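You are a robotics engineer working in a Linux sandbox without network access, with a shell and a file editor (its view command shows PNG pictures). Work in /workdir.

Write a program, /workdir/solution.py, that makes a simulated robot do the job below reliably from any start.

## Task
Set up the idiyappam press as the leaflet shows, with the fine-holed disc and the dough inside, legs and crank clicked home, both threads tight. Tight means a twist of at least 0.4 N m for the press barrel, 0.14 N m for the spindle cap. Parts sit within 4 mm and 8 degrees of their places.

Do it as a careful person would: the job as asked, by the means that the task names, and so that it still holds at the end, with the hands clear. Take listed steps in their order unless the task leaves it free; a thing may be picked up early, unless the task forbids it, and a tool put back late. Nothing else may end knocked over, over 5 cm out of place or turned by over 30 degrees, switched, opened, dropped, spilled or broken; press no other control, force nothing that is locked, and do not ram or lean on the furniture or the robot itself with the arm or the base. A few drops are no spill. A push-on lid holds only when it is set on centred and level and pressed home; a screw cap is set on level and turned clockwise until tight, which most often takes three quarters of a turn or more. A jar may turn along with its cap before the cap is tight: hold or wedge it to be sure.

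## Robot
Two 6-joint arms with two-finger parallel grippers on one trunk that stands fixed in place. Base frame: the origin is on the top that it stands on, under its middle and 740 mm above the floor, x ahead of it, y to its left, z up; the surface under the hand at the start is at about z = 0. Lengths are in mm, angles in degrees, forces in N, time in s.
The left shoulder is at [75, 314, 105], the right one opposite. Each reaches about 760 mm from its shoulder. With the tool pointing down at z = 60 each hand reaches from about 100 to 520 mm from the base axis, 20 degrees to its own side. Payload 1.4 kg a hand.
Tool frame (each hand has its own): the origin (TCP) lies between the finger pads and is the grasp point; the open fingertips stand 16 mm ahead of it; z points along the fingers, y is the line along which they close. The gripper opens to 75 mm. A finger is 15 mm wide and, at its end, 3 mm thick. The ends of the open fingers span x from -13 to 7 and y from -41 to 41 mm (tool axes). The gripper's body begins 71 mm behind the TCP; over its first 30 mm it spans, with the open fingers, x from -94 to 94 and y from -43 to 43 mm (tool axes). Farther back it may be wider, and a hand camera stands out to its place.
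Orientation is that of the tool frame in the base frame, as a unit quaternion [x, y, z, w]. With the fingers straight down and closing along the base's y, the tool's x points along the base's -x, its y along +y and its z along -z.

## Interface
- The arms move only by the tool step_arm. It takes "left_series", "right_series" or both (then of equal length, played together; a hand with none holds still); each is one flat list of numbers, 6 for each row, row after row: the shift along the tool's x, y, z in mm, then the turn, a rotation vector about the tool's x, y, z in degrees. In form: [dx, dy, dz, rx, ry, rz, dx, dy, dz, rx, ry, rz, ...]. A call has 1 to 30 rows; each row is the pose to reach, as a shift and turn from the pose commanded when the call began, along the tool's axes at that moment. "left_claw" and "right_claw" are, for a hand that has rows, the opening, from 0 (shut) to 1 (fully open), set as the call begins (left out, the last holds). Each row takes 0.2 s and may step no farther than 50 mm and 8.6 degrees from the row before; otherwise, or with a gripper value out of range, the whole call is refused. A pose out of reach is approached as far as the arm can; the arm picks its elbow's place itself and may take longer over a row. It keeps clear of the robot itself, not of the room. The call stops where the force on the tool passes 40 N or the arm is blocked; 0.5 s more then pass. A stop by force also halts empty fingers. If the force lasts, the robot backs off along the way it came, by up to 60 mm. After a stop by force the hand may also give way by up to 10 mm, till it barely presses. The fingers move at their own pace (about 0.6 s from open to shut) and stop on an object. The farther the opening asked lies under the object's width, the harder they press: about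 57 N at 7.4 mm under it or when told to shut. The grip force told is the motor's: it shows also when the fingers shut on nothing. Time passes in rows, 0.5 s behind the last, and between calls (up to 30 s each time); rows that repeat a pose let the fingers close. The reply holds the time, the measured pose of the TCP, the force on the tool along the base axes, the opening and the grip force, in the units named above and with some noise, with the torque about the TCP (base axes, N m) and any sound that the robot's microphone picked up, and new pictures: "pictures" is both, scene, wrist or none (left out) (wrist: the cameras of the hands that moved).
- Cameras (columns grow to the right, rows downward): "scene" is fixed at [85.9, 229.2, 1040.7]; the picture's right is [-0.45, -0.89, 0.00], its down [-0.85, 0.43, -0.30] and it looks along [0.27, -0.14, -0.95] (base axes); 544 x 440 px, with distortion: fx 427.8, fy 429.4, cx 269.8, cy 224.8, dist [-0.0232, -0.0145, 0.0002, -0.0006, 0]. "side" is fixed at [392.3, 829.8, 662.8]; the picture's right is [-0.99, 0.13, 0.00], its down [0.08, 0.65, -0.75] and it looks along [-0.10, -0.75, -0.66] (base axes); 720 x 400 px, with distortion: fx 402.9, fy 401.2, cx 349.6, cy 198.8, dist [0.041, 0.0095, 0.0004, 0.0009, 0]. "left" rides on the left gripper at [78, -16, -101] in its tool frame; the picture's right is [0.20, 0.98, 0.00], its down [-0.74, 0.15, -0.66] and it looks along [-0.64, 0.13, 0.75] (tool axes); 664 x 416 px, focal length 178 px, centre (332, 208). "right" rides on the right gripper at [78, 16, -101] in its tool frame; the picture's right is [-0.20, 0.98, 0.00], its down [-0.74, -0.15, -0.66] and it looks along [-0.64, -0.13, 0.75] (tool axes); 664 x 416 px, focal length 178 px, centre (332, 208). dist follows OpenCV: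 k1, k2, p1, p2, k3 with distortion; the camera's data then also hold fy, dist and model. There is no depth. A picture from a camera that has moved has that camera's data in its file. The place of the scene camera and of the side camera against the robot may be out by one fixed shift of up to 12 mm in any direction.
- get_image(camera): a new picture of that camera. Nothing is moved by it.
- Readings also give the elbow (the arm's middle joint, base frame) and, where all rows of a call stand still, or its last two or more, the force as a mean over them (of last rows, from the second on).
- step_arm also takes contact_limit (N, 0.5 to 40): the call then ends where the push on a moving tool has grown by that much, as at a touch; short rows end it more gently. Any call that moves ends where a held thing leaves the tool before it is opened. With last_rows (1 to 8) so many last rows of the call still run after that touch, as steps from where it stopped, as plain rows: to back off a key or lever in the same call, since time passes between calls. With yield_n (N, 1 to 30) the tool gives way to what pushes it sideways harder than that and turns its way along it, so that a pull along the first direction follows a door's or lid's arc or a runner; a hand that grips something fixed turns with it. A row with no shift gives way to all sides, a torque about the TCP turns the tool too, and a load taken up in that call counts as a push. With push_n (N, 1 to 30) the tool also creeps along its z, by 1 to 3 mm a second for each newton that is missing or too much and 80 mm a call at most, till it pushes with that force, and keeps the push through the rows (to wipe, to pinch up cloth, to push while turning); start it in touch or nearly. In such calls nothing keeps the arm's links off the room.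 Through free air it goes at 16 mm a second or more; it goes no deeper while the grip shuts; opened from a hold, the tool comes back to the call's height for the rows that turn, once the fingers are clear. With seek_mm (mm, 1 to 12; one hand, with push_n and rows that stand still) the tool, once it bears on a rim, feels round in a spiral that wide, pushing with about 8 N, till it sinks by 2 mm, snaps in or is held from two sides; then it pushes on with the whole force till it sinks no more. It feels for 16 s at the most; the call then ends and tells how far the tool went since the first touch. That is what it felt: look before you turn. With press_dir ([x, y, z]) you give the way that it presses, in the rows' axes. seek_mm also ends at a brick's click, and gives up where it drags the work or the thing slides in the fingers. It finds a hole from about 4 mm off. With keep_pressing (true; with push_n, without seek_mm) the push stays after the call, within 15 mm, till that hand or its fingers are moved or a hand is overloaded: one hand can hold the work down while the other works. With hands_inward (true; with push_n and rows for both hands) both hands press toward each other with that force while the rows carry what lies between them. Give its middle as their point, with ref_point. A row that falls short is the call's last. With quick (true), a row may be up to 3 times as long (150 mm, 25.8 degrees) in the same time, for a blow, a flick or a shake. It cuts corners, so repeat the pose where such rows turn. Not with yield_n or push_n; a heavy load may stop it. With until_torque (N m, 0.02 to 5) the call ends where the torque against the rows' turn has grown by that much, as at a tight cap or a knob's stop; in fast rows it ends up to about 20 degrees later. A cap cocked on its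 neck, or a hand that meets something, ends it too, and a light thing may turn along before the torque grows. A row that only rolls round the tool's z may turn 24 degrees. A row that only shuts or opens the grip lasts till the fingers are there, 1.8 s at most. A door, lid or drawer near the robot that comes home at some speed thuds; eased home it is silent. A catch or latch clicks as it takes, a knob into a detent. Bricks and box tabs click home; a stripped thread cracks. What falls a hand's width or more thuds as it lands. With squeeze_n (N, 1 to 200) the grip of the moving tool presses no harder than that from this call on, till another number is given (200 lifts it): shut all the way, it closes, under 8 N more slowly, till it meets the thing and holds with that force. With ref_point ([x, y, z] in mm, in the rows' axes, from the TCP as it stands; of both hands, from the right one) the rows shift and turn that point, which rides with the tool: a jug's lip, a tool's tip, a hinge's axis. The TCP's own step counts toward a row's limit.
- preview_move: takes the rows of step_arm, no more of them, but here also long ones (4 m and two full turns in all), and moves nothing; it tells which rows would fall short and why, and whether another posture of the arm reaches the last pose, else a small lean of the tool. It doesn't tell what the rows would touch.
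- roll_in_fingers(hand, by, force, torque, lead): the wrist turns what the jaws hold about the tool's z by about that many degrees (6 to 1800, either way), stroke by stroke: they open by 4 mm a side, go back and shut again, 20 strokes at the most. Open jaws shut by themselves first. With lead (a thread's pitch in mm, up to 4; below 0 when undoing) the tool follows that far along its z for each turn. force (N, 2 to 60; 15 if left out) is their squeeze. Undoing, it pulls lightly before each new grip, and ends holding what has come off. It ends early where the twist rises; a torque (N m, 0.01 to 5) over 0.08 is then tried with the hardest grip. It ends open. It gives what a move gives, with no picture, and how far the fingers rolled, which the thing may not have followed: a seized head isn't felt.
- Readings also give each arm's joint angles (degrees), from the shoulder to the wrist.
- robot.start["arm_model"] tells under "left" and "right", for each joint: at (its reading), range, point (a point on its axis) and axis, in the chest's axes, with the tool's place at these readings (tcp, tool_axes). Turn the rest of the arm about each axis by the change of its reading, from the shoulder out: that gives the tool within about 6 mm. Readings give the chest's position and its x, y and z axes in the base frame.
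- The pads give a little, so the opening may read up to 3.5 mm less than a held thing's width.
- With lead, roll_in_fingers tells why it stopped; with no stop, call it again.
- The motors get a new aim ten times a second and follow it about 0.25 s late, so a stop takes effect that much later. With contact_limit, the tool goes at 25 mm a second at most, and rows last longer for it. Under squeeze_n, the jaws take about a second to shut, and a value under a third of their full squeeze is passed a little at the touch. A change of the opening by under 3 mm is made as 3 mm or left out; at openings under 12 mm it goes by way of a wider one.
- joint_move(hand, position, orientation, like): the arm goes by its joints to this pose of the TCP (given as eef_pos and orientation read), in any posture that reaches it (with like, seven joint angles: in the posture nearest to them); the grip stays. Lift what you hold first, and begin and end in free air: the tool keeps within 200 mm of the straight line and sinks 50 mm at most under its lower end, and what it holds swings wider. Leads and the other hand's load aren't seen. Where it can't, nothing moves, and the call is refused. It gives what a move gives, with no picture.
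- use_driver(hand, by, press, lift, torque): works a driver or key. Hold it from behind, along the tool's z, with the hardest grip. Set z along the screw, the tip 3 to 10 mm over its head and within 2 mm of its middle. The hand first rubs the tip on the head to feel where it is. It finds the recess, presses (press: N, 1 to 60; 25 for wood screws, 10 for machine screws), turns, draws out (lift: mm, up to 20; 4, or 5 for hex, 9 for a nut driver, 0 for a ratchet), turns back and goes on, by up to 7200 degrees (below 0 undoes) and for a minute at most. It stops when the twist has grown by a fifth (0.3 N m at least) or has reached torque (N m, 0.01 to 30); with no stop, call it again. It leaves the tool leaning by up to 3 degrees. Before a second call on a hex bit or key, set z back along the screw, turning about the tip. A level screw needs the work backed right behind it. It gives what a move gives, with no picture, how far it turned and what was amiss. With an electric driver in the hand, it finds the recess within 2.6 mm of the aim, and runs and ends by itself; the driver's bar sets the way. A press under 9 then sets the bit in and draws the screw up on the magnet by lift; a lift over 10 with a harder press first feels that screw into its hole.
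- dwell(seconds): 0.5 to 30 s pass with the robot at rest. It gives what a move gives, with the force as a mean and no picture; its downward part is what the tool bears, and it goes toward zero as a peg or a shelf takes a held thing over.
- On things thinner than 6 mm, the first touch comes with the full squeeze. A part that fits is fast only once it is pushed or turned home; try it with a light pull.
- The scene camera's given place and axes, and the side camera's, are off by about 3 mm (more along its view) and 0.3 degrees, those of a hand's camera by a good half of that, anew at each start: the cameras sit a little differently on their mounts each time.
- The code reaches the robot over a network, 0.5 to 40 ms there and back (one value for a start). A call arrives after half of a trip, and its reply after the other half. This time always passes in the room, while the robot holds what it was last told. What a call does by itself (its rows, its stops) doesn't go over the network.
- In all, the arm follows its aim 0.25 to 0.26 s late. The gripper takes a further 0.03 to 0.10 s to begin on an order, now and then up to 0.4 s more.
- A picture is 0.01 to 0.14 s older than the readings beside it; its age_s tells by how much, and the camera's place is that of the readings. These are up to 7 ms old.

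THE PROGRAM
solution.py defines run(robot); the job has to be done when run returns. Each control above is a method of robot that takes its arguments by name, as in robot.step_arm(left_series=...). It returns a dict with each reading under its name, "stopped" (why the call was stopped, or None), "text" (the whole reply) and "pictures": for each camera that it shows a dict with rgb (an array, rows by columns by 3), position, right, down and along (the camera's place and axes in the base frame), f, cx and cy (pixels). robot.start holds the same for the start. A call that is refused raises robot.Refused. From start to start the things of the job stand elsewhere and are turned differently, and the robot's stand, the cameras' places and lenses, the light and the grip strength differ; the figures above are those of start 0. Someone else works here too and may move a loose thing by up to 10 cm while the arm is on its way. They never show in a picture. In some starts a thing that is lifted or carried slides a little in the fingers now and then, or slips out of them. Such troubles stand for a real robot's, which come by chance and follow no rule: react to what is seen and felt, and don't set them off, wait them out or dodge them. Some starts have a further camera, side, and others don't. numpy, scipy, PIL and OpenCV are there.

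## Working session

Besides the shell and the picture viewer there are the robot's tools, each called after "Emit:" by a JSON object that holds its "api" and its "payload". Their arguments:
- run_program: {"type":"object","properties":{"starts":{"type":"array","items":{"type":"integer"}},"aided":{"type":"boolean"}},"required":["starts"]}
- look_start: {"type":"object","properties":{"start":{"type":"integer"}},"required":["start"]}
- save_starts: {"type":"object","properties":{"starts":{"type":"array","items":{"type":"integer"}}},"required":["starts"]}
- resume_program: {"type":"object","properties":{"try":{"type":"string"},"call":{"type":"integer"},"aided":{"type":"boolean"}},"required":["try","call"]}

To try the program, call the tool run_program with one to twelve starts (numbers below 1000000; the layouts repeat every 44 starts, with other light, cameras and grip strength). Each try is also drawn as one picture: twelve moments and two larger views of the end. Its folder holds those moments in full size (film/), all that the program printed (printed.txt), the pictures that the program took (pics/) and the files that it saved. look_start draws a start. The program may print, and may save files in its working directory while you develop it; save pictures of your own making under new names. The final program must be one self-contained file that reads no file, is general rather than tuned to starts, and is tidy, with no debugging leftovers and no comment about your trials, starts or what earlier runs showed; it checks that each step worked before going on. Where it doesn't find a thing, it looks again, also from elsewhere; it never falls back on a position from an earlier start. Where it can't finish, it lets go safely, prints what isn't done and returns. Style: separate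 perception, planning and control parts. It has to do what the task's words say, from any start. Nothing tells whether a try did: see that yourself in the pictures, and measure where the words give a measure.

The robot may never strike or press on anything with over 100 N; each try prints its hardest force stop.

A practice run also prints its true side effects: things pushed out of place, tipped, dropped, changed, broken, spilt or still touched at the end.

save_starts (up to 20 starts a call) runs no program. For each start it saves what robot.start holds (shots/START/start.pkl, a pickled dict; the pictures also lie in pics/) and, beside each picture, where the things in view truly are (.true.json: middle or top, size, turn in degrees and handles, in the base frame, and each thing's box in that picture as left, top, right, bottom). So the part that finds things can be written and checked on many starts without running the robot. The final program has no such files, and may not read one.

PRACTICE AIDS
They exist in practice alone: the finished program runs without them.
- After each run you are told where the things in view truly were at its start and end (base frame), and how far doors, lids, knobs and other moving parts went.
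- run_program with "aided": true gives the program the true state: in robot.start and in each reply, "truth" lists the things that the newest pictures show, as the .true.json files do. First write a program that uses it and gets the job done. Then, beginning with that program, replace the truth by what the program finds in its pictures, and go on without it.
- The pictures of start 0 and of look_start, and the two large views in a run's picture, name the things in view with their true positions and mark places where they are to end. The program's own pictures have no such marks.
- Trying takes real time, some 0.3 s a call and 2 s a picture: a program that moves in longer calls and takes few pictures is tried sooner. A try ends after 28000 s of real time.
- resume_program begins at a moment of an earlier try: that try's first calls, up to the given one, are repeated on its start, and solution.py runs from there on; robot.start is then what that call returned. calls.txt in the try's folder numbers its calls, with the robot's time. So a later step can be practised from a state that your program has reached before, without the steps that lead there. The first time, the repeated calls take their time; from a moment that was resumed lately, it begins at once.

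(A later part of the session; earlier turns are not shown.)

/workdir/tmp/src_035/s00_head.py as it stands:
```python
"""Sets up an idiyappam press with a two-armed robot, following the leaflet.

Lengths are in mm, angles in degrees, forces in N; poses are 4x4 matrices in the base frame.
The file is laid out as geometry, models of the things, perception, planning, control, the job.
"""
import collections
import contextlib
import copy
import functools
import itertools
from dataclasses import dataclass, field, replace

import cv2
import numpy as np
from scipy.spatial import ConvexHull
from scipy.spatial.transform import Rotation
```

```bash
cd /workdir; cat src/s00_head.py src/s70_control.py src/s50_bench.py
```

```text
"""Sets up an idiyappam press with a two-armed robot, following the leaflet.

The things are found by fitting the outlines of simple solids to the pictures. The same fit
learns the errors of the cameras and the arms, first from a look round the table and then anew
from a close view before each grip and each insertion. A step counts as done when it has been
seen, heard or felt to be; after a setback the table is looked over again and the step repeated.

Lengths are in mm, angles in degrees, forces in N; poses are 4x4 matrices in the base frame.
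The file is laid out as geometry, models of the things, perception, planning, control, the job.
"""
import collections
import contextlib
import copy
import functools
import itertools
from dataclasses import dataclass, field, replace

import cv2
import numpy as np
from scipy.spatial import ConvexHull
from scipy.spatial.transform import Rotation
# ======================================================================================
# Control
# ======================================================================================

class Stopped(Setback):
    """A move was refused, or ended before its last row."""


class Arm:
    """One arm: the aim given to its motors, their readings, and the true pose of its tool."""

    OPENING = 75.0
    STIFFNESS = np.radians([80.0, 80.0, 80.0, 10.0, 10.0, 10.0])    # N m for each degree of lag
    FRICTION = np.array([0.24, 0.31, 0.43, 0.34, 0.3, 0.25])        # degrees of lag lost to friction
    LOADED = np.array([0.0, 0.05, 0.0, 0.0, 0.0, 0.0])              # and more for each N m borne
    ELBOW_STEP = 4.0                                                # degrees in a row, at the most
    STRETCHED = -40.0                                               # elbow angle that settles slowly

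    def __init__(self, body, name):
        self.body, self.name = body, name
        self.sign = 1 if name == "right" else -1
        self.kinematics = Kinematics((60, -300 * self.sign, 105))
        start = body.robot.start
        self.read(start)
        self.aim = self.joints.copy()
        self.rig = Rig(inverse(self.kinematics.tool(self.joints)) @ camera_pose(start["pictures"][name]),
                       self.kinematics)
        self.held, self.grip = None, None      # the part in the fingers, and its pose in the tool's frame
        self.taken = None                      # that pose as it was at first
        self.how, self.source = None, None     # its handling, and the pose that it was taken from
        self.adrift = True                     # whether the robot's aim may differ from the one kept here
        self.shut, self.squeeze = False, 200.0
        self.trim = np.zeros(6)                # joint errors that the last picture showed
        self.learnt = np.zeros((2, 6))         # further lag met in each way of each joint

    @property
    def load(self):
        return HANDLING[self.held.kind].mass if self.held else 0.0

    def read(self, reply):
        """Takes in a reply; the joint angles are sharpened by the reading of the tool's pose."""
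        def value(key):
            return np.array(reply[f"{self.name}_{key}"], float)

        angles = value("joint angles")[[0, 1, 3, 4, 5, 6]] - (0, 0, 90, 0, 90, 0)
        angles *= (self.sign, 1, 1, 1, self.sign, self.sign)
        tool = self.kinematics.tool(angles)
        miss = np.r_[value("eef_pos") - tool[:3, 3],
                     rotvec(Rotation.from_quat(value("orientation")).as_matrix() @ tool[:3, :3].T)]
        weight = np.repeat([0.4, 0.8], 3)
        rows = self.kinematics.jacobian(angles, tool[:3, 3]) * weight[:, None]
        self.joints = angles + np.linalg.solve(rows.T @ rows + np.eye(6), rows.T @ (miss * weight))
        self.gap = float(value("finger_gap"))
        self.force, self.torque = value("contact_force"), value("torque")

    def drag(self):
        """The way in which each motor pulls its link, from -1 to 1."""
        return np.tanh((self.aim - self.joints - self.lead(self.joints)) / 0.1)

    def links(self):
        """Joint angles as the links stand, before the rig's constant errors."""
        return self.joints + self.rig.bend(self.joints, self.drag(), self.load)

    @property
    def tool(self):
        return self.rig.chain(self.links() + self.trim)[2]

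    def foot_height(self):
        """How high the foot of the held part is."""
        return (self.tool @ self.grip)[2, 3]

    def motors(self, tool):
        """Motor angles that bring the tool to a true pose."""
        q = self.kinematics.joints(inverse(self.rig.foot()) @ tool) - self.rig.errors[:6] - self.trim
        return q - self.rig.bend(q, 0.0, self.load)

    def rows(self, aims):
        back = inverse(self.kinematics.tool(self.aim))
        steps = [back @ self.kinematics.tool(q) for q in aims]
        return [float(x) for step in steps for x in (*step[:3, 3], *rotvec(step))]

    def play(self, aims, gap=None, **options):
        """Sends the motors through a list of aims."""
        if gap is not None:
            self.shut = gap == 0
            options[f"{self.name}_claw"] = float(np.clip(gap / self.OPENING, 0, 1))
        aims = np.clip(aims, self.kinematics.LOW + 0.5, self.kinematics.HIGH - 0.5)
        for first in range(0, len(aims), 30):
            part = aims[first:first + 30]
            options[f"{self.name}_series"] = self.rows(part)
            reply = self.body.call("step_arm", **options)
            self.aim = part[-1]
            if "left the tool" in (reply["stopped"] or ""):
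                self.held = None
            if reply["stopped"] or "out of reach" in reply["text"]:
                self.aim, self.adrift = self.joints.copy(), True
                raise Stopped(reply["stopped"] or "a pose was out of reach")

    def set_fingers(self, gap, squeeze=200.0):
        options = {"squeeze_n": squeeze} if squeeze != self.squeeze else {}
        self.squeeze = squeeze
        self.play([self.aim] * (9 if squeeze < 60 else 5), gap, **options)

    def anchor(self):
        """In free air, makes the robot's aim and the one kept here the same."""
        tool = self.kinematics.tool(self.aim)
        self.body.call("joint_move", hand=self.name, position=tool[:3, 3].tolist(),
                       orientation=Rotation.from_matrix(tool[:3, :3]).as_quat().tolist())
        self.adrift = False

    def between(self, start, end, speed):
        """Aims from one to another, straight in the joints, no farther apart than speed (mm)."""
        tools = [self.kinematics.tool(start + (end - start) * share) for share in np.linspace(0, 1, 9)]
        steps = [inverse(a) @ b for a, b in zip(tools, tools[1:])]
        count = 8 * max(max(norm(step[:3, 3]) / speed, norm(rotvec(step)) / min(speed / 4, 7.5))
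                        for step in steps)
        count = int(np.ceil(max(count, abs(end - start)[2] / self.ELBOW_STEP, 1)))
        return [start + (end - start) * (i + 1) / count for i in range(count)]

    def follow(self, corners, speed=35.0, rest=1, **options):
        """Moves through a list of motor angles."""
        aims = [self.aim]
        for corner in corners:
            aims += self.between(aims[-1], corner, speed)
        self.play(aims[1:] + aims[-1:] * rest, **options)

    def lead(self, q, point=(0, 0, 0), force=(0, 0, 0), torque=(0, 0, 0)):
        """By how much the aim must lead the motors to bear the load and to exert a wrench."""
        points, axes, tool = self.rig.chain(q)
        weight = self.kinematics.gravity(q, self.load) - self.kinematics.gravity(q)
        push = np.cross(axes, apply(tool, point) - points) @ force / 1000
        return (push + axes @ torque - weight) / self.STIFFNESS

    def aim_for(self, tool, *wrench):
        q = self.motors(tool)
        return q + self.lead(q, *wrench)

    def go(self, tools, speed=35.0, **options):
        """Moves through a list of true poses."""
        self.follow([self.aim_for(tool) for tool in tools], speed, **options)

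    def approach(self, tool, point=TIP, speed=10.0, **options):
        """A short move to a true pose that allows for friction; a point of the tool is exact.

        The wrist joints jerk when they start, so small errors of theirs are left to the arm.
        """
        change = self.motors(tool) - self.motors(self.tool)
        spot = apply(self.kinematics.tool(self.joints), point)
        jacobian = self.kinematics.jacobian(self.joints, spot)[:3]
        left = change[3:] * (abs(change[3:]) < 0.6)
        change += np.r_[np.linalg.solve(jacobian[:, :3], jacobian[:, 3:] @ left), -left]
        moving = np.r_[norm(jacobian.T[:3]) * abs(change[:3]) > 0.3, change[3:] != 0]
        way = np.sign(change)
        goal = self.joints + change + self.rig.PLAY * (way - self.drag())
        side = (way > 0).astype(int), np.arange(6)
        friction = self.FRICTION + self.LOADED * abs(self.kinematics.gravity(goal, self.load))
        aim = goal + self.lead(goal) + way * friction + self.learnt[side]
        self.follow([np.where(moving, aim, self.aim)], speed, **options)
        if abs(goal - self.joints)[moving].max(initial=0) < 1.0:
            self.learnt[side] = (self.learnt[side] + 0.3 * moving * (goal - self.joints)).clip(-0.5, 0.5)

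    def settle(self, tool):
        """Approaches a pose till the tip is there or a little lower; tells whether it came near."""
        for _ in range(6):
            self.approach(tool)
            miss = apply(self.tool, TIP) - apply(tool, TIP)
            if norm(miss[:2]) < 2 and -3.5 < miss[2] < 1.5:
                break
        return norm(miss[:2]) < 5 and miss[2] < 3.5

    def press(self, tools, force, speed=12.0, **options):
        """Moves through true poses with a lead that presses down at the tip."""
        self.follow([self.aim_for(tool, TIP, -force * UP) for tool in tools], speed, **options)

    def rise(self, height):
        """Lifts the hand straight up, leaning it further where it would not reach otherwise."""
        tools, tool = [], self.tool
        for lift in np.linspace(0, height, 2 + int(height / 15))[1:]:
            point = apply(tool, TIP) + lift * UP
            tilt = least_tilt(self, [(point, heading_of(tool))], tilt_of(tool), 1.0)
            if tilt is not None:
                lean = polar(tilt_of(tool) - tilt, heading_of(tool) + 90)
                tools.append(turn_about(point, lean) @ shifted(tool, lift * UP))
        self.go(tools, 15.0)

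    def grips(self, width):
        return abs(self.gap - width) <= min(5.0, 0.8 * width)

    def check_grip(self, kind, width):
        if not self.grips(width):
            raise Setback(f"the fingers do not hold the {kind}")

    def hold(self, part, how):
        """Notes how a part sits between the fingers that have shut on it, and lined it up."""
        if not part.shape.period and not part.fallen:
            part.pose = part.pose @ upright((0, 0, 0), heading_of(self.tool) - yaw_of(part.pose))
        grip = inverse(self.tool) @ part.pose
        if not how.offset:
            centre, axis = apply(grip, how.height * UP), grip[:3, 2]
            grip = turn_about(centre, np.degrees(np.cross(axis, axis * (1, 0, 1)))) @ grip
            grip[1, 3] -= centre[1]
        self.held, self.how, self.grip, self.taken, self.source = part, how, grip, grip, part.pose

    def let_go(self, gap):
        self.press([self.tool], 0.0)
        self.held = None
        self.set_fingers(gap, self.squeeze)

    def view(self):
        """A new picture of the hand's camera; fitting it goes on to correct the arm's trim."""
        if self.joints[2] < self.STRETCHED:
            self.play([self.aim] * 4)
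        view = View(self.body.picture(self.name), self.rig, self.links(), gripper_hulls(self.gap, grown=2))
        view.jitter = self.trim = self.trim.copy()
        view.update()
        return view


class TwistGauge:
    """Tells from an arm's torque readings (N m) how hard a thread resists."""

    def __init__(self, limit):
        self.limit, self.twist, self.passes = limit, 0.0, 0
        self.free = [0.12]                     # readings while the thread ran freely: the joints' friction

    def read(self, torque):
        self.twist = torque - np.median(self.free)
        self.passes += 3 if self.twist > 1.2 * self.limit else self.twist > self.limit
        if not self.binding:
            self.free.append(torque)

    @property
    def binding(self):
        return self.twist > 0.13

    @property
    def tight(self):
        """Whether the twist has passed its limit three times, or once by far."""
        return self.passes >= 3


class Body:
    """The robot: both arms, the scene camera and the microphone."""

    def __init__(self, robot):
        self.robot, self.heard = robot, ""
        self.arms = [Arm(self, name) for name in ("left", "right")]
        self.scene_rig = Rig(camera_pose(robot.start["pictures"]["scene"]))

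    def call(self, control, **arguments):
        try:
            reply = getattr(self.robot, control)(**arguments)
        except self.robot.Refused as refusal:
            raise Stopped(f"the robot refused a move: {refusal}") from None
        for arm in self.arms:
            arm.read(reply)
        self.heard += str(reply.get("heard") or "")
        return reply

    def picture(self, camera):
        return self.robot.get_image(camera=camera)["pictures"][camera]

    def scene(self):
        return View(self.picture("scene"), self.scene_rig)
# ======================================================================================
# Perception: what is known of the table, and keeping it up to date
# ======================================================================================

class Setback(Exception):
    """Something did not go as meant; the step has to be looked at and tried again."""


# How many there are of each part, and the height of its foot as it is laid out on a tray.
KIT = {"bracket": (1, 4), "dish": (1, 4), "barrel": (1, 4), "cap": (1, 4), "disc": (3, 14),
       "piston": (1, 4), "dough": (1, 4), "crank": (1, 4), "leg": (3, 7)}
# What each part goes onto or into, in the leaflet's order.
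HOSTS = {"leg": "board", "dish": "board", "bracket": "board", "disc": "bracket", "barrel": "bracket",
         "dough": "barrel", "piston": "barrel", "cap": "barrel", "crank": "cap"}
TRAY_FLOOR, BOARD_TOP = 4.0, 20.0
PRESS_PLAY = (1.5, 1.5, 0, 0, 0, 2)          # how far the press may shift and turn between two pictures
FOUND = 0.4                                  # match over several views from which a thing counts as found
SEEN = 0.3                                   # match in one view from which a thing counts as still there
GLIMPSED = 0.17                              # the same for a thing that is half hidden
INSIDE = {"dough": GLIMPSED, "disc": SEEN}   # the same for the parts that sit deep in the press
FINE_HOLES = 0.19                            # coarseness below which a disc is the fine-holed one


class Bench:
    """The trays, the press as far as it is built (the board first), and the loose parts."""

    def __init__(self, scene):
        scene.rig.learn_table([scene], grid(WORK_AREA, 20.0))
        quality, board = best_first(standing([scene], "board", grid(WORK_AREA, 4.0), [], 3))[0]
        if quality < FOUND:
            raise Setback("the board is not in sight")
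        board.pose = upright(board.place, wrap(yaw_of(board.pose) + 90, 120) - 90)
        self.trays, self.press, self.loose, self.spares = find_trays([scene]), [board], [], []
        self.holes = sorted(LEG_SPOTS, key=lambda spot: -apply(board.pose, spot)[0])
        self.first_scene = scene
        self.stands = []                   # the wooden blocks on which the legs and the discs are laid out
        self.doubted = set()               # things that were once thought to have been moved
        self.misses = []                   # poses in which the fingers shut on nothing
        fit([scene], self.things, [on_table(thing, 5, 2) for thing in self.things], (3, 2), [scene.rig])

    @property
    def board(self):
        return self.press[0]

    @property
    def things(self):
        return self.trays + self.press + self.loose + self.spares

    def fitted(self, kind):
        return [thing for thing in self.press if thing.kind == kind]

    def without(self, *things):
        return [thing for thing in self.things if thing not in things]

    def on_board(self, thing):
        return norm((thing.place - self.board.place)[:2]) < 80

    def on_stand(self, thing):
        return thing.place[2] > TRAY_FLOOR + 6 and any(norm((thing.place - stand.place)[:2]) < 10
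                                                      for stand in self.stands)

    def extent(self, border):
        points = np.vstack([thing.skin()[:, :2] for thing in (*self.trays, self.board)])
        return np.array([points.min(0) - border, points.max(0) + border])

    def goal(self, kind):
        """The pose that the next part of a kind is to have; of the legs, the farthest goes first."""
        place = self.fitted(HOSTS[kind])[0].place
        if kind == "leg":
            place = next(hole for hole in apply(self.board.pose, self.holes)
                         if all(norm(leg.place - hole) > LEG_CIRCLE for leg in self.fitted(kind)))
        return upright((*place[:2], HANDLING[kind].home), yaw_of(self.board.pose) + 13 * (kind == "barrel"))

    def seat_of(self, part):
        """The pose of a part when it has been let go in its place."""
        how = HANDLING[part.kind]
        height = how.let_go if part.kind in THREADS else how.home
        return upright((*self.goal(part.kind)[:2, 3], height), yaw_of(part.pose))

    def seated(self, kind):
        """A part of a kind as it would sit if it had fallen into its place."""
        return Thing(kind, self.seat_of(Thing(kind, self.board.pose)))

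    def obstacles(self, *left_out):
        """All that stands on the table; a missing part may be sitting in the press."""
        unseen = [self.seated(kind) for kind, host in HOSTS.items()
                  if self.missing(kind) and self.fitted(host)]
        return self.without(*left_out) + self.stands + unseen

    def seat(self, part):
        part.pose = self.seat_of(part)
        self.loose = [thing for thing in self.loose if thing is not part]
        self.press.append(part)

    # ---- the whole table, from many views ----

    def calibrate(self, rig, views, scene):
        """Finds a first estimate of an arm's errors from the outlines of the trays and the board."""
        table = grid(WORK_AREA, 20.0)
        rig.learn_table(views, table[sample(scene.map("pale"), scene.project(table)) > 128])
        marks = self.trays + [self.board]

        def trial(guess):
            rig.errors = guess.copy()
            for view in views:
                view.jitter[:] = 0
                view.update()
            fit(views, marks, [], (60, 45, 30, 20, 12), [rig], jitter=0.3)
            fit(views, marks, [], (8, 5, 3), [rig], jitter=1.0)
            return np.median([match(views, mark) for mark in marks])

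        tried = []
        for guess in [np.zeros(18), *np.random.default_rng(0).normal(size=(10, 18)) * rig.spread * 0.7]:
            tried.append((trial(guess), guess))
            if tried[-1][0] > FOUND + 0.1:
                return
        if trial(best_first(tried)[0][1]) < FOUND:
            raise Setback("a hand's pictures do not agree with the scene camera's")

    def find_trays_again(self, views):
        """Searches for the trays anew, unless the views bear both out."""
        if min(match(views, tray, self.things) for tray in self.trays) < FOUND:
            self.trays = find_trays(views)

    def adjust(self, views, reaches, rigs=()):
        """Fits all things, and the errors of some rigs, to all views at once."""
        freedoms = [on_table(thing, 4, 2) for thing in self.without(*self.press)]
        fit(views, self.things, freedoms + [Freedom(self.press, (4, 4, 0, 0, 0, 2))], reaches, rigs,
            jitter=1.0 if rigs else 2.0)

    def missing(self, kind):
        return KIT[kind][0] - sum(thing.kind == kind for thing in self.things)

    def floors(self, step):
        """Places where a stray part may be: on the table, on the trays, on the board."""
        places = grid(self.extent(100), step)
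        for thing, height in zip((*self.trays, self.board), (TRAY_FLOOR, TRAY_FLOOR, BOARD_TOP)):
            hull = thing.shape.solids[0].hull
            local = apply(inverse(thing.pose), places) * (1, 1, 0) + hull.centre * UP
            places[hull.distance(local) < 0, 2] = height
        return [places[places[:, 2] == height] for height in (0, TRAY_FLOOR, BOARD_TOP)]

    def bare_spots(self):
        """Places on the table itself in the middle, where they are in plain sight."""
        spots, (left, right) = self.floors(30.0)[0], self.trays
        low, high = (WORK_AREA[0, 0], right.place[1]), (self.extent(0)[1, 0], left.place[1])
        return spots[((spots[:, :2] > low) & (spots[:, :2] < high)).all(1)]

    def note_stands(self):
        """Takes it that each leg and each disc lies on a stand, set square on its tray."""
        for thing in self.things:
            if f"{thing.kind} stand" in SHAPES:
                tray = min(self.trays, key=lambda tray: norm(tray.place - thing.place))
                square = upright(thing.place * (1, 1, 0), yaw_of(tray.pose))
                self.stands.append(Thing(f"{thing.kind} stand", square))

    def find_kit(self, views, floors=(), doubt=0.0):
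        """Searches for the missing parts: as they are laid out and, on some floors, as dropped."""
        for kind in filter(self.missing, KIT):
            count, trays = self.missing(kind) + 2, grid(self.extent(20), 4.0) + KIT[kind][1] * UP
            found = standing(views, kind, trays, self.things, count)
            found += [(quality - doubt, thing) for places in floors
                      for quality, thing in dropped(views, kind, places, self.things, count)]
            for quality, thing in best_first(found):
                if (quality > FOUND and self.missing(kind)
                        and not any(map(thing.overlaps, self.loose + self.spares))):
                    (self.spares if kind == "disc" else self.loose).append(thing)

    def choose_disc(self, views):
        """Picks the fine-holed disc out of the spares, unless it is known already."""
        if self.spares and all(thing.kind != "disc" for thing in self.loose + self.press):
            holes = {disc: coarseness(views, disc, self.things) for disc in self.spares}
            finest = min(holes, key=holes.get)
            if holes[finest] < FINE_HOLES:
                self.spares.remove(finest)
                self.loose.append(finest)

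    def take_stock(self, views, scene):
        """Checks everything against new views, and searches for what is no longer where it was."""
        fit(views, self.things, [], (6, 4), jitter=2.0)
        self.find_trays_again(views)
        self.adjust(views, (3, 2))
        if match(views, self.board, self.things) < SEEN:
            found = standing(views, "board", grid(around(self.board.place, 130), 4.0), [], 3)
            self.find_press(views, best_first(found)[0][1].place, range(-180, 180, 10))
        gone = [thing for thing in self.things if match(views, thing, self.things) < FOUND]
        self.loose = [thing for thing in self.loose if thing not in gone]
        self.spares = [thing for thing in self.spares if thing not in gone]
        floors = self.floors(4.0)
        self.find_kit(views, [changed(self.first_scene, scene, places) for places in floors], 0.08)
        self.find_kit(views, floors, 0.18)
        self.adjust(views, (2, 1.5))
        self.choose_disc(views)

    # ---- close up, from one view ----

    def sight(self, view, subjects, spread, held=()):
        """Refits some things and, by what stands around, the view; tells how well they match."""
        landmarks = [thing for thing in self.without(*subjects, *held)
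                     if thing.kind == "tray" or norm((thing.place - view.eye)[:2]) < 300]

        def trial(reaches):
            fit([view], subjects + landmarks, [Freedom(subjects, spread)], reaches, others=held, jitter=3.0)
            return max(match([view], thing, [*self.things, *held]) for thing in subjects)

        return best_fit([view], subjects, trial, ((4, 2.5, 1.5), (8, 5, 3, 1.5)), enough=0.45)

    def sight_part(self, view, part):
        if self.sight(view, [part], (2, 2, 0.3, 0, 0, 3 * (part.fallen or part.shape.period > 0))) < SEEN:
            raise Setback(f"the {part.kind} is not where it was")

    def sight_press(self, view, held=()):
        if self.sight(view, self.press, PRESS_PLAY, held) < SEEN:
            raise Setback("the press is not where it was")

    def sight_neighbours(self, view, part):
        """Checks that nothing in plain sight near a part has been moved."""
        for thing in set(self.loose + self.spares) - self.doubted - {part}:
            if (norm(thing.place - part.place) < 200
                    and view.visible(thing.skin(), self.without(thing)).all()
                    and match([view], thing, self.things) < GLIMPSED):
                self.doubted.add(thing)
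                raise Setback(f"the {thing.kind} has been moved")

    def find_press(self, views, centre, turns):
        """Fits the press anew about a centre, from several guesses of how far it has turned."""
        def trial(turn):
            motion = upright((*centre[:2], 0), turn) @ pose(-self.board.place * (1, 1, 0))
            for thing in self.press:
                thing.pose = motion @ thing.pose
            fit(views, self.press, [Freedom(self.press, (3, 3, 0, 0, 0, 4))], (6, 4, 2.5))
            return sum(match(views, thing, self.things) for thing in self.press)

        best_fit(views, self.press, trial, turns)

    def sight_screwed(self, view, part, centre):
        """Finds the press again after screwing, which may have dragged it round a little."""
        yaw = yaw_of(part.pose)
        self.find_press([view], centre, range(0, -30, -4))
        self.sight_press(view)
        part.pose = upright(part.place, yaw)
        self.sight_part(view, part)

    def sight_fitted(self, view, part, turns=(0,)):
        """Refits a part that sits in the press, and tells how well it matches."""
        flat = part.kind == "dish"
        spread = (2, 2, 0, 0, 0, 0) if flat else (2, 2, 2, 2, 2, 4 * bool(part.shape.period))
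        shifts = [np.zeros(3)] + flat * [polar(4, angle) for angle in range(0, 360, 60)]

        def trial(start):
            part.pose = part.pose @ upright(*start)
            fit([view], [part], [Freedom([part], spread)], (4, 2.5, 1.5), others=self.press)
            return match([view], part, self.press)

        return best_fit([view], [part], trial, itertools.product(shifts, turns))

    def confirm(self, view, part):
        """Checks the part that was seated last; one that has not clicked must show in its place."""
        self.press.remove(part)
        self.sight(view, self.press, PRESS_PLAY, [part])
        seen = Thing(part.kind, self.seat_of(part))
        quality = self.sight_fitted(view, seen)
        off = norm((seen.place - self.seat_of(part)[:3, 3])[:2]) > 2.8
        if quality < INSIDE.get(part.kind, FOUND) and part.kind not in CLICKING:
            raise Setback(f"the {part.kind} does not show in its place")
        if off and part.kind == "dish":
            self.loose.append(seen)
            raise Setback("the dish sits off its place")
        self.seat(part)
        if quality > SEEN and not off and part.kind != "leg":
            part.pose = upright((*seen.place[:2], part.place[2]), yaw_of(seen.pose))

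    def find_inside(self, view, kind):
        """Tells whether a part has fallen into its place; one that has to click is still loose there."""
        part = self.seated(kind)
        turns = np.arange(0, part.shape.period or 1, 15)
        if self.sight_fitted(view, part, turns) < INSIDE.get(kind, FOUND):
            return False
        if kind in CLICKING:
            part.pose = upright(part.place, yaw_of(part.pose))
            self.loose.append(part)
        else:
            self.seat(part)
            self.confirm(view, part)
        return True


def sight_held(view, kind, grip):
    """Fits a part in the fingers as it was taken, and as it may have slid or swung since.

    Gives for either the match and the part's pose in the tool's frame.
    """
    part = Thing("squeezed dough" if kind == "dough" else kind, grip)
    frame = upright(apply(view.tool, TIP), heading_of(view.tool))
    by_wall = np.array([0.8, 0.4, 0.5, 2.6, 1.5, 1.0]) * bool(HANDLING[kind].offset)

    def refit(sink, swing, spread, reach):
        part.pose = frame @ pose(-sink * UP, rot([0, swing, 0])) @ inverse(frame) @ view.tool @ grip
        fit([view], [part], [Freedom([part], spread + by_wall, frame)], (reach, 2, 1.5))
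        return match([view], part), inverse(view.tool) @ part.pose

    slid = [refit(sink, swing, (1.2, 0.3, 1.5, 0.4, 2, 2.5), 4)
            for sink in (1, 4, 7, 11) for swing in (0, -5, 5, -11, 11)]
    return refit(0, 0, (0.6, 0.3, 0.5, 0.4, 1, 0.5), 2.5), max(slid, key=lambda entry: entry[0])
```

```bash
cd /workdir; cat src/s20_models.py
```

```text
# ======================================================================================
# Models of the things: convex solids in each thing's own frame, z up from its foot
# ======================================================================================

LEG_CIRCLE = 62.0
LEG_SPOTS = [polar(LEG_CIRCLE, angle) for angle in (90, 210, 330)]


class Hull:
    """A convex solid that hides what lies behind it and stands in the way."""

    def __init__(self, corners, grown=0.0):
        self.corners = np.asarray(corners, float)
        self.planes = np.unique(ConvexHull(self.corners).equations.round(3), axis=0)
        self.planes[:, 3] -= grown
        self.centre = (self.corners.min(0) + self.corners.max(0)) / 2
        self.radius = norm(self.corners - self.centre).max() + max(grown, 0.0)

    def hides(self, eye, points):
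        rays = points - eye
        along = ((self.centre - eye) @ rays.T / (rays ** 2).sum(1)).clip(0, 1)
        hidden = norm(eye + along[:, None] * rays - self.centre) < self.radius
        if hidden.any():
            slope = rays[hidden] @ self.planes[:, :3].T
            slope[slope == 0] = 1e-9
            cut = -(self.planes[:, :3] @ eye + self.planes[:, 3]) / slope
            enter = np.where(slope < 0, cut, 0).max(1)
            hidden[hidden] = enter < np.where(slope > 0, cut, 1).min(1).clip(max=1)
        return hidden

    def distance(self, points):
        """How far the points lie outside at the least; below zero inside."""
        return (points @ self.planes[:, :3].T + self.planes[:, 3]).max(-1)


class Cup(Hull):
    """A round solid with a bore, into which one can look from above."""

    def __init__(self, corners, grown, bore):
        super().__init__(corners, grown)
        self.bore, self.top = bore, self.corners[:, 2].max()

    def hides(self, eye, points):
        share = (eye[2] - self.top) / np.maximum(eye[2] - points[:, 2:], 1e-6)
        through = ((norm((eye + share * (points - eye))[:, :2]) < self.bore - 0.5)
                   & (norm(points[:, :2]) < self.bore) & (eye[2] > self.top))
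        return super().hides(eye, points) & ~through


class Prism:
    """A convex polygon (or a single point) rounded by a radius and drawn up from z0 to z1."""

    def __init__(self, radius, z0, z1, colour=None, corners=((0, 0),), foot_radius=None,
                 frame=np.eye(4), edges="top foot sides", bore=None):
        self.radius, self.z0, self.z1, self.colour = radius, z0, z1, colour
        self.foot_radius = foot_radius or radius
        self.frame, self.edges = frame, edges
        self.corners = np.array([(x, y, 0.0) for x, y, *_ in corners])
        core, normal = self.outline(max(radius / 4, 1.0), straights=False)
        rims = apply(frame, np.vstack(self.rims(core, normal)))
        self.hull = Cup(rims, -0.4, bore) if bore else Hull(rims, -0.4)
        self.skin = self.skin_points(6.0, bore)

    def outline(self, step, straights=True):
        """Core points and outward normals round the outline, counterclockwise."""
        count, core, angles = len(self.corners), [], []
        for i, corner in enumerate(self.corners):
            ahead = self.corners[(i + 1) % count] - corner
            first = bearing(corner - self.corners[i - 1]) - 90
            sweep = (bearing(ahead) - 90 - first) % 360 or 360
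            steps = max(int(np.radians(sweep) * self.radius / step), int(sweep / 24), 2)
            core += [corner] * steps
            angles += list(first + sweep * np.arange(steps) / steps)
            steps = int(np.ceil(norm(ahead) / step)) if straights else int(count > 1)
            core += [corner + ahead * k / steps for k in range(steps)]
            angles += [first + sweep] * steps
        angles = np.radians(angles)
        return np.array(core), np.c_[np.cos(angles), np.sin(angles), 0 * angles]

    def rims(self, core, normal):
        return (core + normal * self.foot_radius + UP * self.z0,
                core + normal * self.radius + UP * self.z1)

    def skin_points(self, step, bore):
        """Points over the sides and the top."""
        foot, top = self.rims(*self.outline(step))
        middle = top.mean(0)
        rings = [foot + (top - foot) * share
                 for share in np.linspace(0, 1, 2 + int((self.z1 - self.z0) / step))]
        shares = [bore / self.radius] if bore else np.arange(0, 1, 2 * step / norm(top - middle).max())
        rings += [middle + (top[::2] - middle) * share for share in shares]
        return apply(self.frame, np.vstack(rings))

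    def contour(self, eye, step):
        """Points and tangents of the outline as seen from an eye."""
        eye = apply(inverse(self.frame), eye)
        core, normal = self.outline(step)
        foot, top = self.rims(core, normal)
        flare = (self.radius - self.foot_radius) / (self.z1 - self.z0)
        facing = ((eye - top) * (normal - flare * UP)).sum(1)
        tangent = np.cross(UP, normal)
        points, tangents = [np.zeros((0, 3))], [np.zeros((0, 3))]
        for name, rim, face_seen in (("top", top, eye[2] > self.z1), ("foot", foot, eye[2] < self.z0)):
            if name in self.edges:
                keep = (facing > 0) != face_seen
                if name == "top" and "crease" in self.edges:
                    keep |= facing > 0
                points.append(rim[keep])
                tangents.append(tangent[keep])
        if "sides" in self.edges:
            count = int((self.z1 - self.z0) / step)
            for i in np.flatnonzero((facing > 0) != (np.roll(facing, 1) > 0)):
                share = facing[i] / (facing[i] - facing[i - 1])
                between = normal[i] + share * (normal[i - 1] - normal[i])
                low, high = self.rims(core[i], between / norm(between))
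                points.append(low + np.outer((np.arange(count) + 0.5) / max(count, 1), high - low))
                tangents.append(np.tile((high - low) / norm(high - low), (count, 1)))
        return apply(self.frame, np.vstack(points)), np.vstack(tangents) @ self.frame[:3, :3].T

    def surface(self, count):
        """Points spread through the solid, which show its colour from any side."""
        core, normal = self.outline(max(self.radius / 3, 1.0))
        pick = np.linspace(0, len(core), count, endpoint=False).astype(int)
        spread = (np.arange(count) * 0.618) % 1
        rise = 0.15 + 0.8 * ((np.arange(count) * 0.382 + 0.3) % 1)
        middle = self.corners.mean(0)
        rim = core[pick] + normal[pick] * self.radius
        points = middle + (rim - middle) * (0.5 + 0.35 * spread[:, None])
        return apply(self.frame, points + np.outer(self.z0 + rise * (self.z1 - self.z0), UP))


@dataclass
class Shape:
    solids: list
    holes: list = field(default_factory=list)      # (x, y, z, radius) of circles seen from above
    period: float = 0.0                            # yaw after which it looks the same; 0 if round

    def contour(self, eye, step):
        """Points and tangents of the outline that an eye sees, and the feature each belongs to."""
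        parts = [solid.contour(eye, step) for solid in self.solids]
        for x, y, z, radius in self.holes:
            if eye[2] > z + 0.1 * np.hypot(eye[0] - x, eye[1] - y):
                count = max(int(2 * np.pi * radius / step), 20)
                angles = np.arange(count) * 2 * np.pi / count
                normal = np.c_[np.cos(angles), np.sin(angles), 0 * angles]
                parts.append((normal * radius + (x, y, z), np.cross(UP, normal)))
        source = np.repeat(np.arange(len(parts)), [len(points) for points, _ in parts])
        points, tangents = (np.vstack(arrays) for arrays in zip(*parts))
        seen = ~np.any([solid.hull.hides(eye, points) for solid in self.solids], axis=0)
        return points[seen], tangents[seen], source[seen]

    def core(self):
        """The part of the shape that is round about the axis of its first round solid."""
        round_ones = [s for s in self.solids if len(s.corners) == 1 and s.frame[2, 2] == 1]
        axis = round_ones[0].corners[0]
        return Shape([solid for solid in round_ones if norm(solid.corners[0] - axis) < 1],
                     [hole for hole in self.holes if norm(hole[:2] - axis[:2]) < 1]), axis


def box_corners(half_x, half_y):
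    return [(half_x, half_y), (-half_x, half_y), (-half_x, -half_y), (half_x, -half_y)]


SHAPES = {
    "tray": Shape([Prism(14.8, 1.8, 10.7, "dark", box_corners(135, 120))], period=180),
    "leg stand": Shape([Prism(2, 0, 20, corners=box_corners(24, 10))]),
    "disc stand": Shape([Prism(16, 0, 14)]),
    "board": Shape([Prism(81.8, 0.8, 20, "yellow")],
                   [(x, y, 20, 5.2) for x, y, _ in LEG_SPOTS], period=120),
    "leg": Shape([Prism(5, 0, 13.4, edges=""), Prism(9.1, 13.4, 23.5, "black", edges="sides foot"),
                  Prism(6.95, 23.5, 82.7, edges="sides top crease"),
                  Prism(2.4, 82.7, 93.8, foot_radius=4.8, edges="top")]),
    "lying leg": Shape([Prism(4, 0, 13.4, "pale", edges="sides"),
                        Prism(9.1, 13.4, 23.5, "black", edges="top foot sides crease"),
                        Prism(6.95, 23.5, 82.7, "pale", edges="sides"),
                        Prism(2.4, 82.7, 93.8, foot_radius=4.8, edges="top")]),
    "dish": Shape([Prism(49.3, 0, 18.8, "pale", foot_radius=44.5, edges="top crease", bore=48.5)],
                  [(0, 0, 18.9, 47.5)]),
    "bracket": Shape([Prism(12, 0, 4.5, "yellow", LEG_SPOTS, edges="top crease"),
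                      Prism(29, 4.5, 21, "yellow", edges="top crease sides", bore=26)],
                     [(x, y, 4.5, 4.8) for x, y, _ in LEG_SPOTS] + [(0, 0, 21, 26)], period=120),
    "disc": Shape([Prism(23.85, 0, 4, "yellow", edges="top crease")]),
    "barrel": Shape([Prism(24, 0, 78.7, "yellow", edges="top sides", bore=20.7),
                     Prism(7.3, 32, 65.5, "dark", frame=pose((0, 0, 52), rot([0, 90, 0])),
                           edges="top sides")], [(0, 0, 79.2, 20.7)], period=360),
    "dough": Shape([Prism(19.1, 3.5, 51, "pale")]),
    "squeezed dough": Shape([Prism(15.5, 3.5, 51, "pale", [(3.6, 0), (-3.6, 0)])]),
    "piston": Shape([Prism(20, 0, 8.5, "yellow", edges="top crease"),
                     Prism(6.3, 8.5, 23.2, "yellow", edges="top sides")]),
    "cap": Shape([Prism(29, 0, 14, "yellow", edges="top crease"),
                  Prism(10.6, 16, 24, "yellow", edges="foot sides"), Prism(5, 24, 54, edges="sides"),
                  Prism(8, 54, 57.5, edges="top foot"), Prism(4.2, 57.5, 69, edges="top sides")]),
    "crank": Shape([Prism(9.15, 12, 36, "red", [(56, 0)], edges="top sides"),
                    Prism(10.5, 0, 16, "pale", edges="top crease sides"),
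                    Prism(5.5, 0, 3, None, [(10, 0), (56, 0)], edges="top")], period=360),
}


@dataclass(eq=False)
class Thing:
    kind: str
    pose: np.ndarray

    @property
    def shape(self):
        return SHAPES["lying leg" if self.kind == "leg" and self.fallen else self.kind]

    @property
    def place(self):
        return self.pose[:3, 3].copy()

    @property
    def fallen(self):
        return lean_of(self.pose) > 45

    def hulls(self):
        if self.kind == "tray":
            return []
        return [(solid.hull, self.pose) for solid in self.shape.solids]

    def skin(self):
        if self.kind == "tray":
            solid = self.shape.solids[0]
            core, normal = solid.outline(6.0)
            return apply(self.pose, core + normal * (solid.radius - 3) + solid.z1 * UP)
        return apply(self.pose, np.vstack([solid.skin for solid in self.shape.solids]))

    def overlaps(self, other):
        """Whether the two would take up the same room."""
        return any((hull.distance(apply(inverse(frame), b.skin())) < 1).mean() > 0.15
                   for a, b in ((self, other), (other, self)) for hull, frame in a.hulls())


@dataclass(frozen=True)
class Handling:
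    """How a part is gripped, and the heights of its foot over the table as it goes in."""

    height: float              # of the tool's tip over the foot
    width: float               # between the shut fingers
    opening: float             # of the fingers as they come
    parting: float             # of the fingers as they leave
    mass: float                # kg
    entry: float               # where it first meets the press
    inside: float              # below which it is safe to let it go
    let_go: float              # where the fingers part
    home: float                # where it ends
    push: int = 0              # the most that it is pushed with
    squeeze: float = 200.0
    offset: float = 0.0        # of the grip from the axis
    flare: float = 0.0         # of the wall that is gripped


HANDLING = {
    "leg": Handling(68, 13, 40, 36, 0.10, 20, 15, 7, 7, push=22),
    "dish": Handling(14, 2.0, 25, 14, 0.06, 101, 32, 20, 20, push=3, offset=48, flare=9),
    "bracket": Handling(16, 57.3, 75, 75, 0.40, 101, 96, 90, 90, push=8),
    "disc": Handling(5, 45.6, 62, 58, 0.05, 113, 119, 113.5, 95),
    "barrel": Handling(72, 47, 68, 68, 0.30, 111, 108, 105, 99, push=12),
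    "dough": Handling(46, 31.5, 55, 48, 0.07, 179, 157, 145, 99, squeeze=4),
    "piston": Handling(19, 12, 30, 20, 0.13, 179, 174, 164, 153, push=6),
    "cap": Handling(11.5, 57.3, 75, 75, 0.20, 179, 178, 175, 169, push=8),
    "crank": Handling(13, 20.5, 42, 40, 0.06, 239, 234, 227, 227, push=27),
}
CLICKING = ("leg", "crank")

Thread = collections.namedtuple("Thread", "twist push")    # N m to be felt; N that hold the press still
THREADS = {"barrel": Thread(0.46, 18.0), "cap": Thread(0.25, 8.0)}
PITCH = 2.0


@dataclass(frozen=True)
class Fall:
    """How a part lies when it has fallen over, and how it is gripped to be stood up."""

    lean: float                # of its axis from upright
    rights_itself: float       # the lean at which it may be let go
    heights: tuple             # of grips along its axis; the first serves to stand it up
    grip: dict                 # what else differs from its usual handling
    rolls: tuple = (0,)        # about its axis, at which it rests


FALLS = {
    "leg": Fall(92, 0, (68, 50, 34), dict(opening=30, parting=34)),
    "barrel": Fall(90, 6, (72, 32, 14), dict(opening=64), (75, -75)),
    "dough": Fall(90, 10, (34, 20), dict(opening=52, parting=55)),
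    "piston": Fall(133, 57, (4,), dict(width=39, opening=54, parting=62)),
    "cap": Fall(114, 30, (9,), dict(opening=72)),
    "crank": Fall(90, 12, (26,), dict(width=18, opening=34, offset=56), (90, -90)),
}


def resting(kind, yaw, lean, roll):
    """The pose of a leaning part that has its middle over the origin and rests at height zero."""
    turn = Rotation.from_euler("ZYZ", (yaw, lean, roll), degrees=True).as_matrix()
    corners = np.vstack([solid.hull.corners for solid in SHAPES[kind].solids]) @ turn.T
    return pose(-np.r_[(corners.min(0) + corners.max(0))[:2] / 2, corners[:, 2].min()], turn)


def finger_hull(side, grown):
    """A shut finger in the tool frame, on the +y or the -y side."""
    corners = [(7, 16.5, 3), (-8, 16.5, 3), (11, -57, 30), (-62, -35, 20), (-92, -57, 30)]
    return Hull([(x, side * y, z) for x, z, thick in corners for y in (0, thick)], grown)


FINGERS = {(side, grown): finger_hull(side, grown) for side in (1, -1) for grown in (0, 2)}
PALM = [Hull([(x, y, z) for x in (-94, 11) for y in (-48, 48) for z in (-57, -88)], grown=2.0),
        Hull([polar(31, a, z) - (44, 0, 0) for a in range(0, 360, 30) for z in (-88, -215)])]
CAMERA_STALK = Hull([(x, y, z) for x, y, z in itertools.product((-20, 100), (-30, 30), (-84, -128))])
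TIP = np.array([-1.0, 0.0, 10.0])          # the point of the tool that is set on a part's axis
TIP_DEPTH = 8.0                            # how far the fingers reach below it


def gripper_hulls(gap, grown=0):
    """The fingers and the palm in the tool frame."""
    return ([(FINGERS[side, grown], pose((0, side * gap / 2, 0))) for side in (1, -1)]
            + [(hull, np.eye(4)) for hull in PALM])
```

```bash
cd /workdir; cat dev/wrap.py; awk '{print}' runs/036_start326/out.txt | cut -c1-200 | sed -n '1,5p'; wc -l runs/036_start326/out.txt
```

```text
# ---------------- development wrapper (never part of the final file) ----------------
import os, pickle, time, traceback, sys, json
np.set_printoptions(precision=1, suppress=True, linewidth=220)
NAMES={'round press board':'board','noodle dish':'dish','three-cornered bracket':'bracket','rice dough roll':'dough','brass piston':'piston','press leg':'leg','press barrel':'barrel','spindle cap':'cap','press crank':'crank','dark tray':'tray','fine-holed disc':'disc','slotted disc':'disc','star-holed disc':'disc'}
class D: n=0;truth=[];job=None;depth=0;clock=0;views=0;rec=None
def say(*a):
    with open('out.txt','a') as f: print(f'{D.n:4d}','  '*D.depth,*[round(float(x),2) if isinstance(x,(float,np.floating)) else x for x in a],file=f)
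def true_place(t):
    k=NAMES[t['name']];P=upright([*t['centre'][:2],t['foot_top_z'][0]],t['yaw'])
    return (P@pose([{'barrel':-21.5,'crank':-27}.get(k,0),-15.5*(k=='bracket'),0]))[:3,3]
def vs(th):
    c=[t for t in D.truth if NAMES.get(t['name'])==th.kind]
    if not c: return f'{th.kind}@{th.place}'
    t=min(c,key=lambda t:norm(true_place(t)-th.place))
    return f"{th.kind}@{th.place} err{th.place-true_place(t)} yaw{wrap(yaw_of(th.pose)-t['yaw'],th.shape.period or 1e-3):.1f} tilt {lean_of(th.pose):.1f}/{t.get('tilt')}"
class Proxy:
    def __init__(s,robot): s._r=robot;s.start=robot.start;s.Refused=robot.Refused
    def __getattr__(s,name):
        def f(**kw):
            D.n+=1
            try: r=getattr(s._r,name)(**kw)
            except s.Refused as e: say('REFUSED',name,e);raise
            if r.get('truth') and name=='get_image': D.truth=r['truth']
            D.clock=r.get('clock',D.clock)
            ex=[l for l in r['text'].split('\n') if not l.startswith(('left_','right_','chest','clock')) and 'joints allow' not in l]
            if name!='get_image' and ex: say('>',ex)
            pickle.dump((D.n,name,kw,{k:v for k,v in r.items() if k not in('pictures','text')}),D.rec);D.rec.flush()
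            return r
        return f
def hook(cls,name,before=None,after=None,nest=False):
    g=getattr(cls,name) if cls else globals()[name]
    def f(*a,**k):
        if before: before(*a,**k)
        D.depth+=nest
        try: r=g(*a,**k)
        finally: D.depth-=nest
        if after: after(r,*a,**k)
        return r
    setattr(cls,name,f) if cls else globals().__setitem__(name,f)
def snap(f,extra=None):
    j=D.job;r=j.body.robot;j.body.robot=None
    pickle.dump((D.n,j,extra),open(f,'wb'));j.body.robot=r
def saved_view(v,arm):
    j=D.job;os.makedirs('views',exist_ok=True)
    things=[(t.kind,t.pose) for t in j.bench.things] if j.bench else []
    pickle.dump(dict(n=D.n,arm=arm.name,links=arm.links(),trim=arm.trim,gap=arm.gap,mount=arm.rig.mount,errors=arm.rig.errors,tints=arm.rig.table_tints,things=things,press=[t in j.bench.press for t in j.bench.things] if j.bench else [],held=(j.bench.things.index(arm.held),arm.taken) if arm.held else None,truth=D.truth,f=v.focal,c=v.centre,dist=v.dist),open(f'views/{D.n}.pkl','wb'))
hook(Arm,'view',after=saved_view)
hook(Arm,'approach',after=lambda r,a,T,p=TIP,*x,**k:say('approach z',apply(T,p)[2],'miss',apply(a.tool,p)-apply(T,p),rotvec(a.tool[:3,:3]@T[:3,:3].T),'F',a.force,'gap',a.gap))
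hook(Arm,'press',after=lambda r,a,T,F,*x,**k:say('press',F,'hd',heading_of(T[-1]),'lag',wrap(heading_of(a.tool)-heading_of(T[-1])),'miss',apply(a.tool,TIP)-apply(T[-1],TIP),'z',(a.tool@a.grip)[2,3] if a.held else apply(a.tool,TIP)[2],'F',a.force,'M',a.torque[2],'gap',a.gap))
hook(Arm,'set_fingers',after=lambda r,a,g,*x,**k:say('fingers',g,'->',a.gap))
hook(Job,'travel',after=lambda r,j,a,T,*x,**k:say('travel',a.name,apply(T,TIP),round(heading_of(T)),round(tilt_of(T)),'gap',a.gap))
hook(Bench,'sight',after=lambda r,b,v,S,*x:say('sight_press' if S[0].kind=='board' else 'sight_part',r,vs(S[0]),*(('|',vs(S[-1])) if len(S)>1 else ()),'trim',v.jitter*10))
hook(Bench,'sight_fitted',after=lambda r,b,v,p,*x:say('sight_fitted',r,vs(p),'off',p.place-b.seat_of(p)[:3,3]))
hook(None,'sight_held',after=lambda r,v,k,g:say('sight_held',*[x for q,h in r for x in (q,(v.tool@h-v.tool@g)[:3,3],rotvec(v.tool@h@inverse(v.tool@g)))]))
def slide(r,j,a,*x):
    t=[t for t in D.truth if NAMES.get(t['name'])==a.held.kind];b=[t for t in D.truth if t['name']=='round press board']
    if not t or not b: return
    t=min(t,key=lambda t:norm(true_place(t)-a.held.place));off=j.bench.board.place-true_place(b[0]);P=a.tool@a.taken
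    mid=np.array((0,0,47*(a.held.kind=='leg')));e=rot([0,0,heading_of(a.tool)]).T@(true_place(t)+off+mid-apply(P,mid))
    G=a.tool@a.grip;say('TRUE-taken',e,'tilt',t['tilt'],lean_of(P),'TRUE-grip',rot([0,0,heading_of(a.tool)]).T@(true_place(t)+off+mid-apply(G,mid)),lean_of(G))
    if norm(e)>(7 if a.held.kind=='dish' else 4.5): print('SLID?',D.n,a.held.kind,e,t['tilt'])
hook(Job,'sight_both',after=slide)
hook(Job,'survey',after=lambda r,j:[say('found',vs(t)) for t in j.bench.things]+[say(a.name,a.rig.errors) for a in j.arms]+[say('cpu',time.process_time())])
def begin(j,kind):
    n=len(j.bench.press)-1+len(j.tight);say('=== STEP',n,kind,'clock',D.clock,'cpu',time.process_time())
    if not os.path.exists(f'step{n}.pkl'): snap(f'step{n}.pkl')
hook(Job,'fit_part',before=begin);hook(Job,'screw',before=begin)
hook(Job,'put_down',before=lambda j,a,e:say('PUT DOWN',e[:3,3],lean_of(e)))
def stock(j,c):
    D.before={id(t):t for t in j.bench.things};say('LOOK AGAIN',c)
def stocked(r,j,c):
    say('stock cpu',time.process_time(),'missing',{k:j.bench.missing(k) for k in KIT if j.bench.missing(k)})
    for t in j.bench.things:
        if id(t) not in D.before or t.kind=='board': say('NEW',vs(t))
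    for t in D.truth:
        if t.get('tilt',0)>5 and t['name'] in NAMES: say('TIPPED',t['name'],t['centre'],t['tilt'],t['foot_top_z']);print('TIPPED',D.n,t['name'],t['centre'],t['tilt'])
hook(Job,'look_again',before=stock,after=stocked)
hook(Bench,'take_stock',before=lambda b,V,S:pickle.dump((b,V,D.truth,S),open(f'stock{D.n}.pkl','wb')))
_init=Setback.__init__
def _setback(s,*a): Exception.__init__(s,*a);say('!!! SETBACK',*a)
Setback.__init__=_setback
_work=Job.work
def work(j):
    try: _work(j);say('END clock',D.clock,'cpu',time.process_time())
    except Exception: say(traceback.format_exc());snap('fail.pkl');raise
Job.work=work
_run,_Job=run,Job
def run(robot):
    D.rec=open('rec.pkl','wb');p=Proxy(robot)
    sys.modules['__main__'].__dict__.update({k:v for k,v in globals().items() if isinstance(v,type)})
    import types;m=types.ModuleType(Job.__module__);m.__dict__.update(globals());sys.modules[Job.__module__]=m
    init=Job.__init__
    def new(j,r):
        D.job=j
        if os.path.exists('/workdir/dev/resume.json') and 'scene' not in robot.start.get('pictures',{}):
            d,first=json.load(open('/workdir/dev/resume.json'))
            D.n,old,_=pickle.load(open(f'/workdir/runs/{d}/step{first}.pkl','rb'));j.__dict__.update(old.__dict__);j.body.robot=r
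        else: init(j,r)
    Job.__init__=new
    try: _run(p)
    finally: Job.__init__=init
def routed(c,arm,space,hulls,a,b):
    w=[a,*c];m=min(space.clearance(arm.rig.chain(p+(q-p)*s)[2],hulls) for p,q in zip(w,w[1:]) for s in np.linspace(0,1,9))
    if m<4 and D.job.bench: say('TIGHT ROUTE',m,len(c))
hook(None,'route',after=routed)
   2  travel left [112.7 547.7 230.4] 78 22 gap 75.0
   4  travel right [ 112.7 -547.7  230.4] -78 22 gap 75.0
   6  travel left [244.  533.5 165. ] -18 28 gap 75.0
   8  travel left [226.4 429.9 230. ] 38 24 gap 75.0
  10  travel left [312.7 432.9 165. ] 28 28 gap 75.0
624 runs/036_start326/out.txt
```

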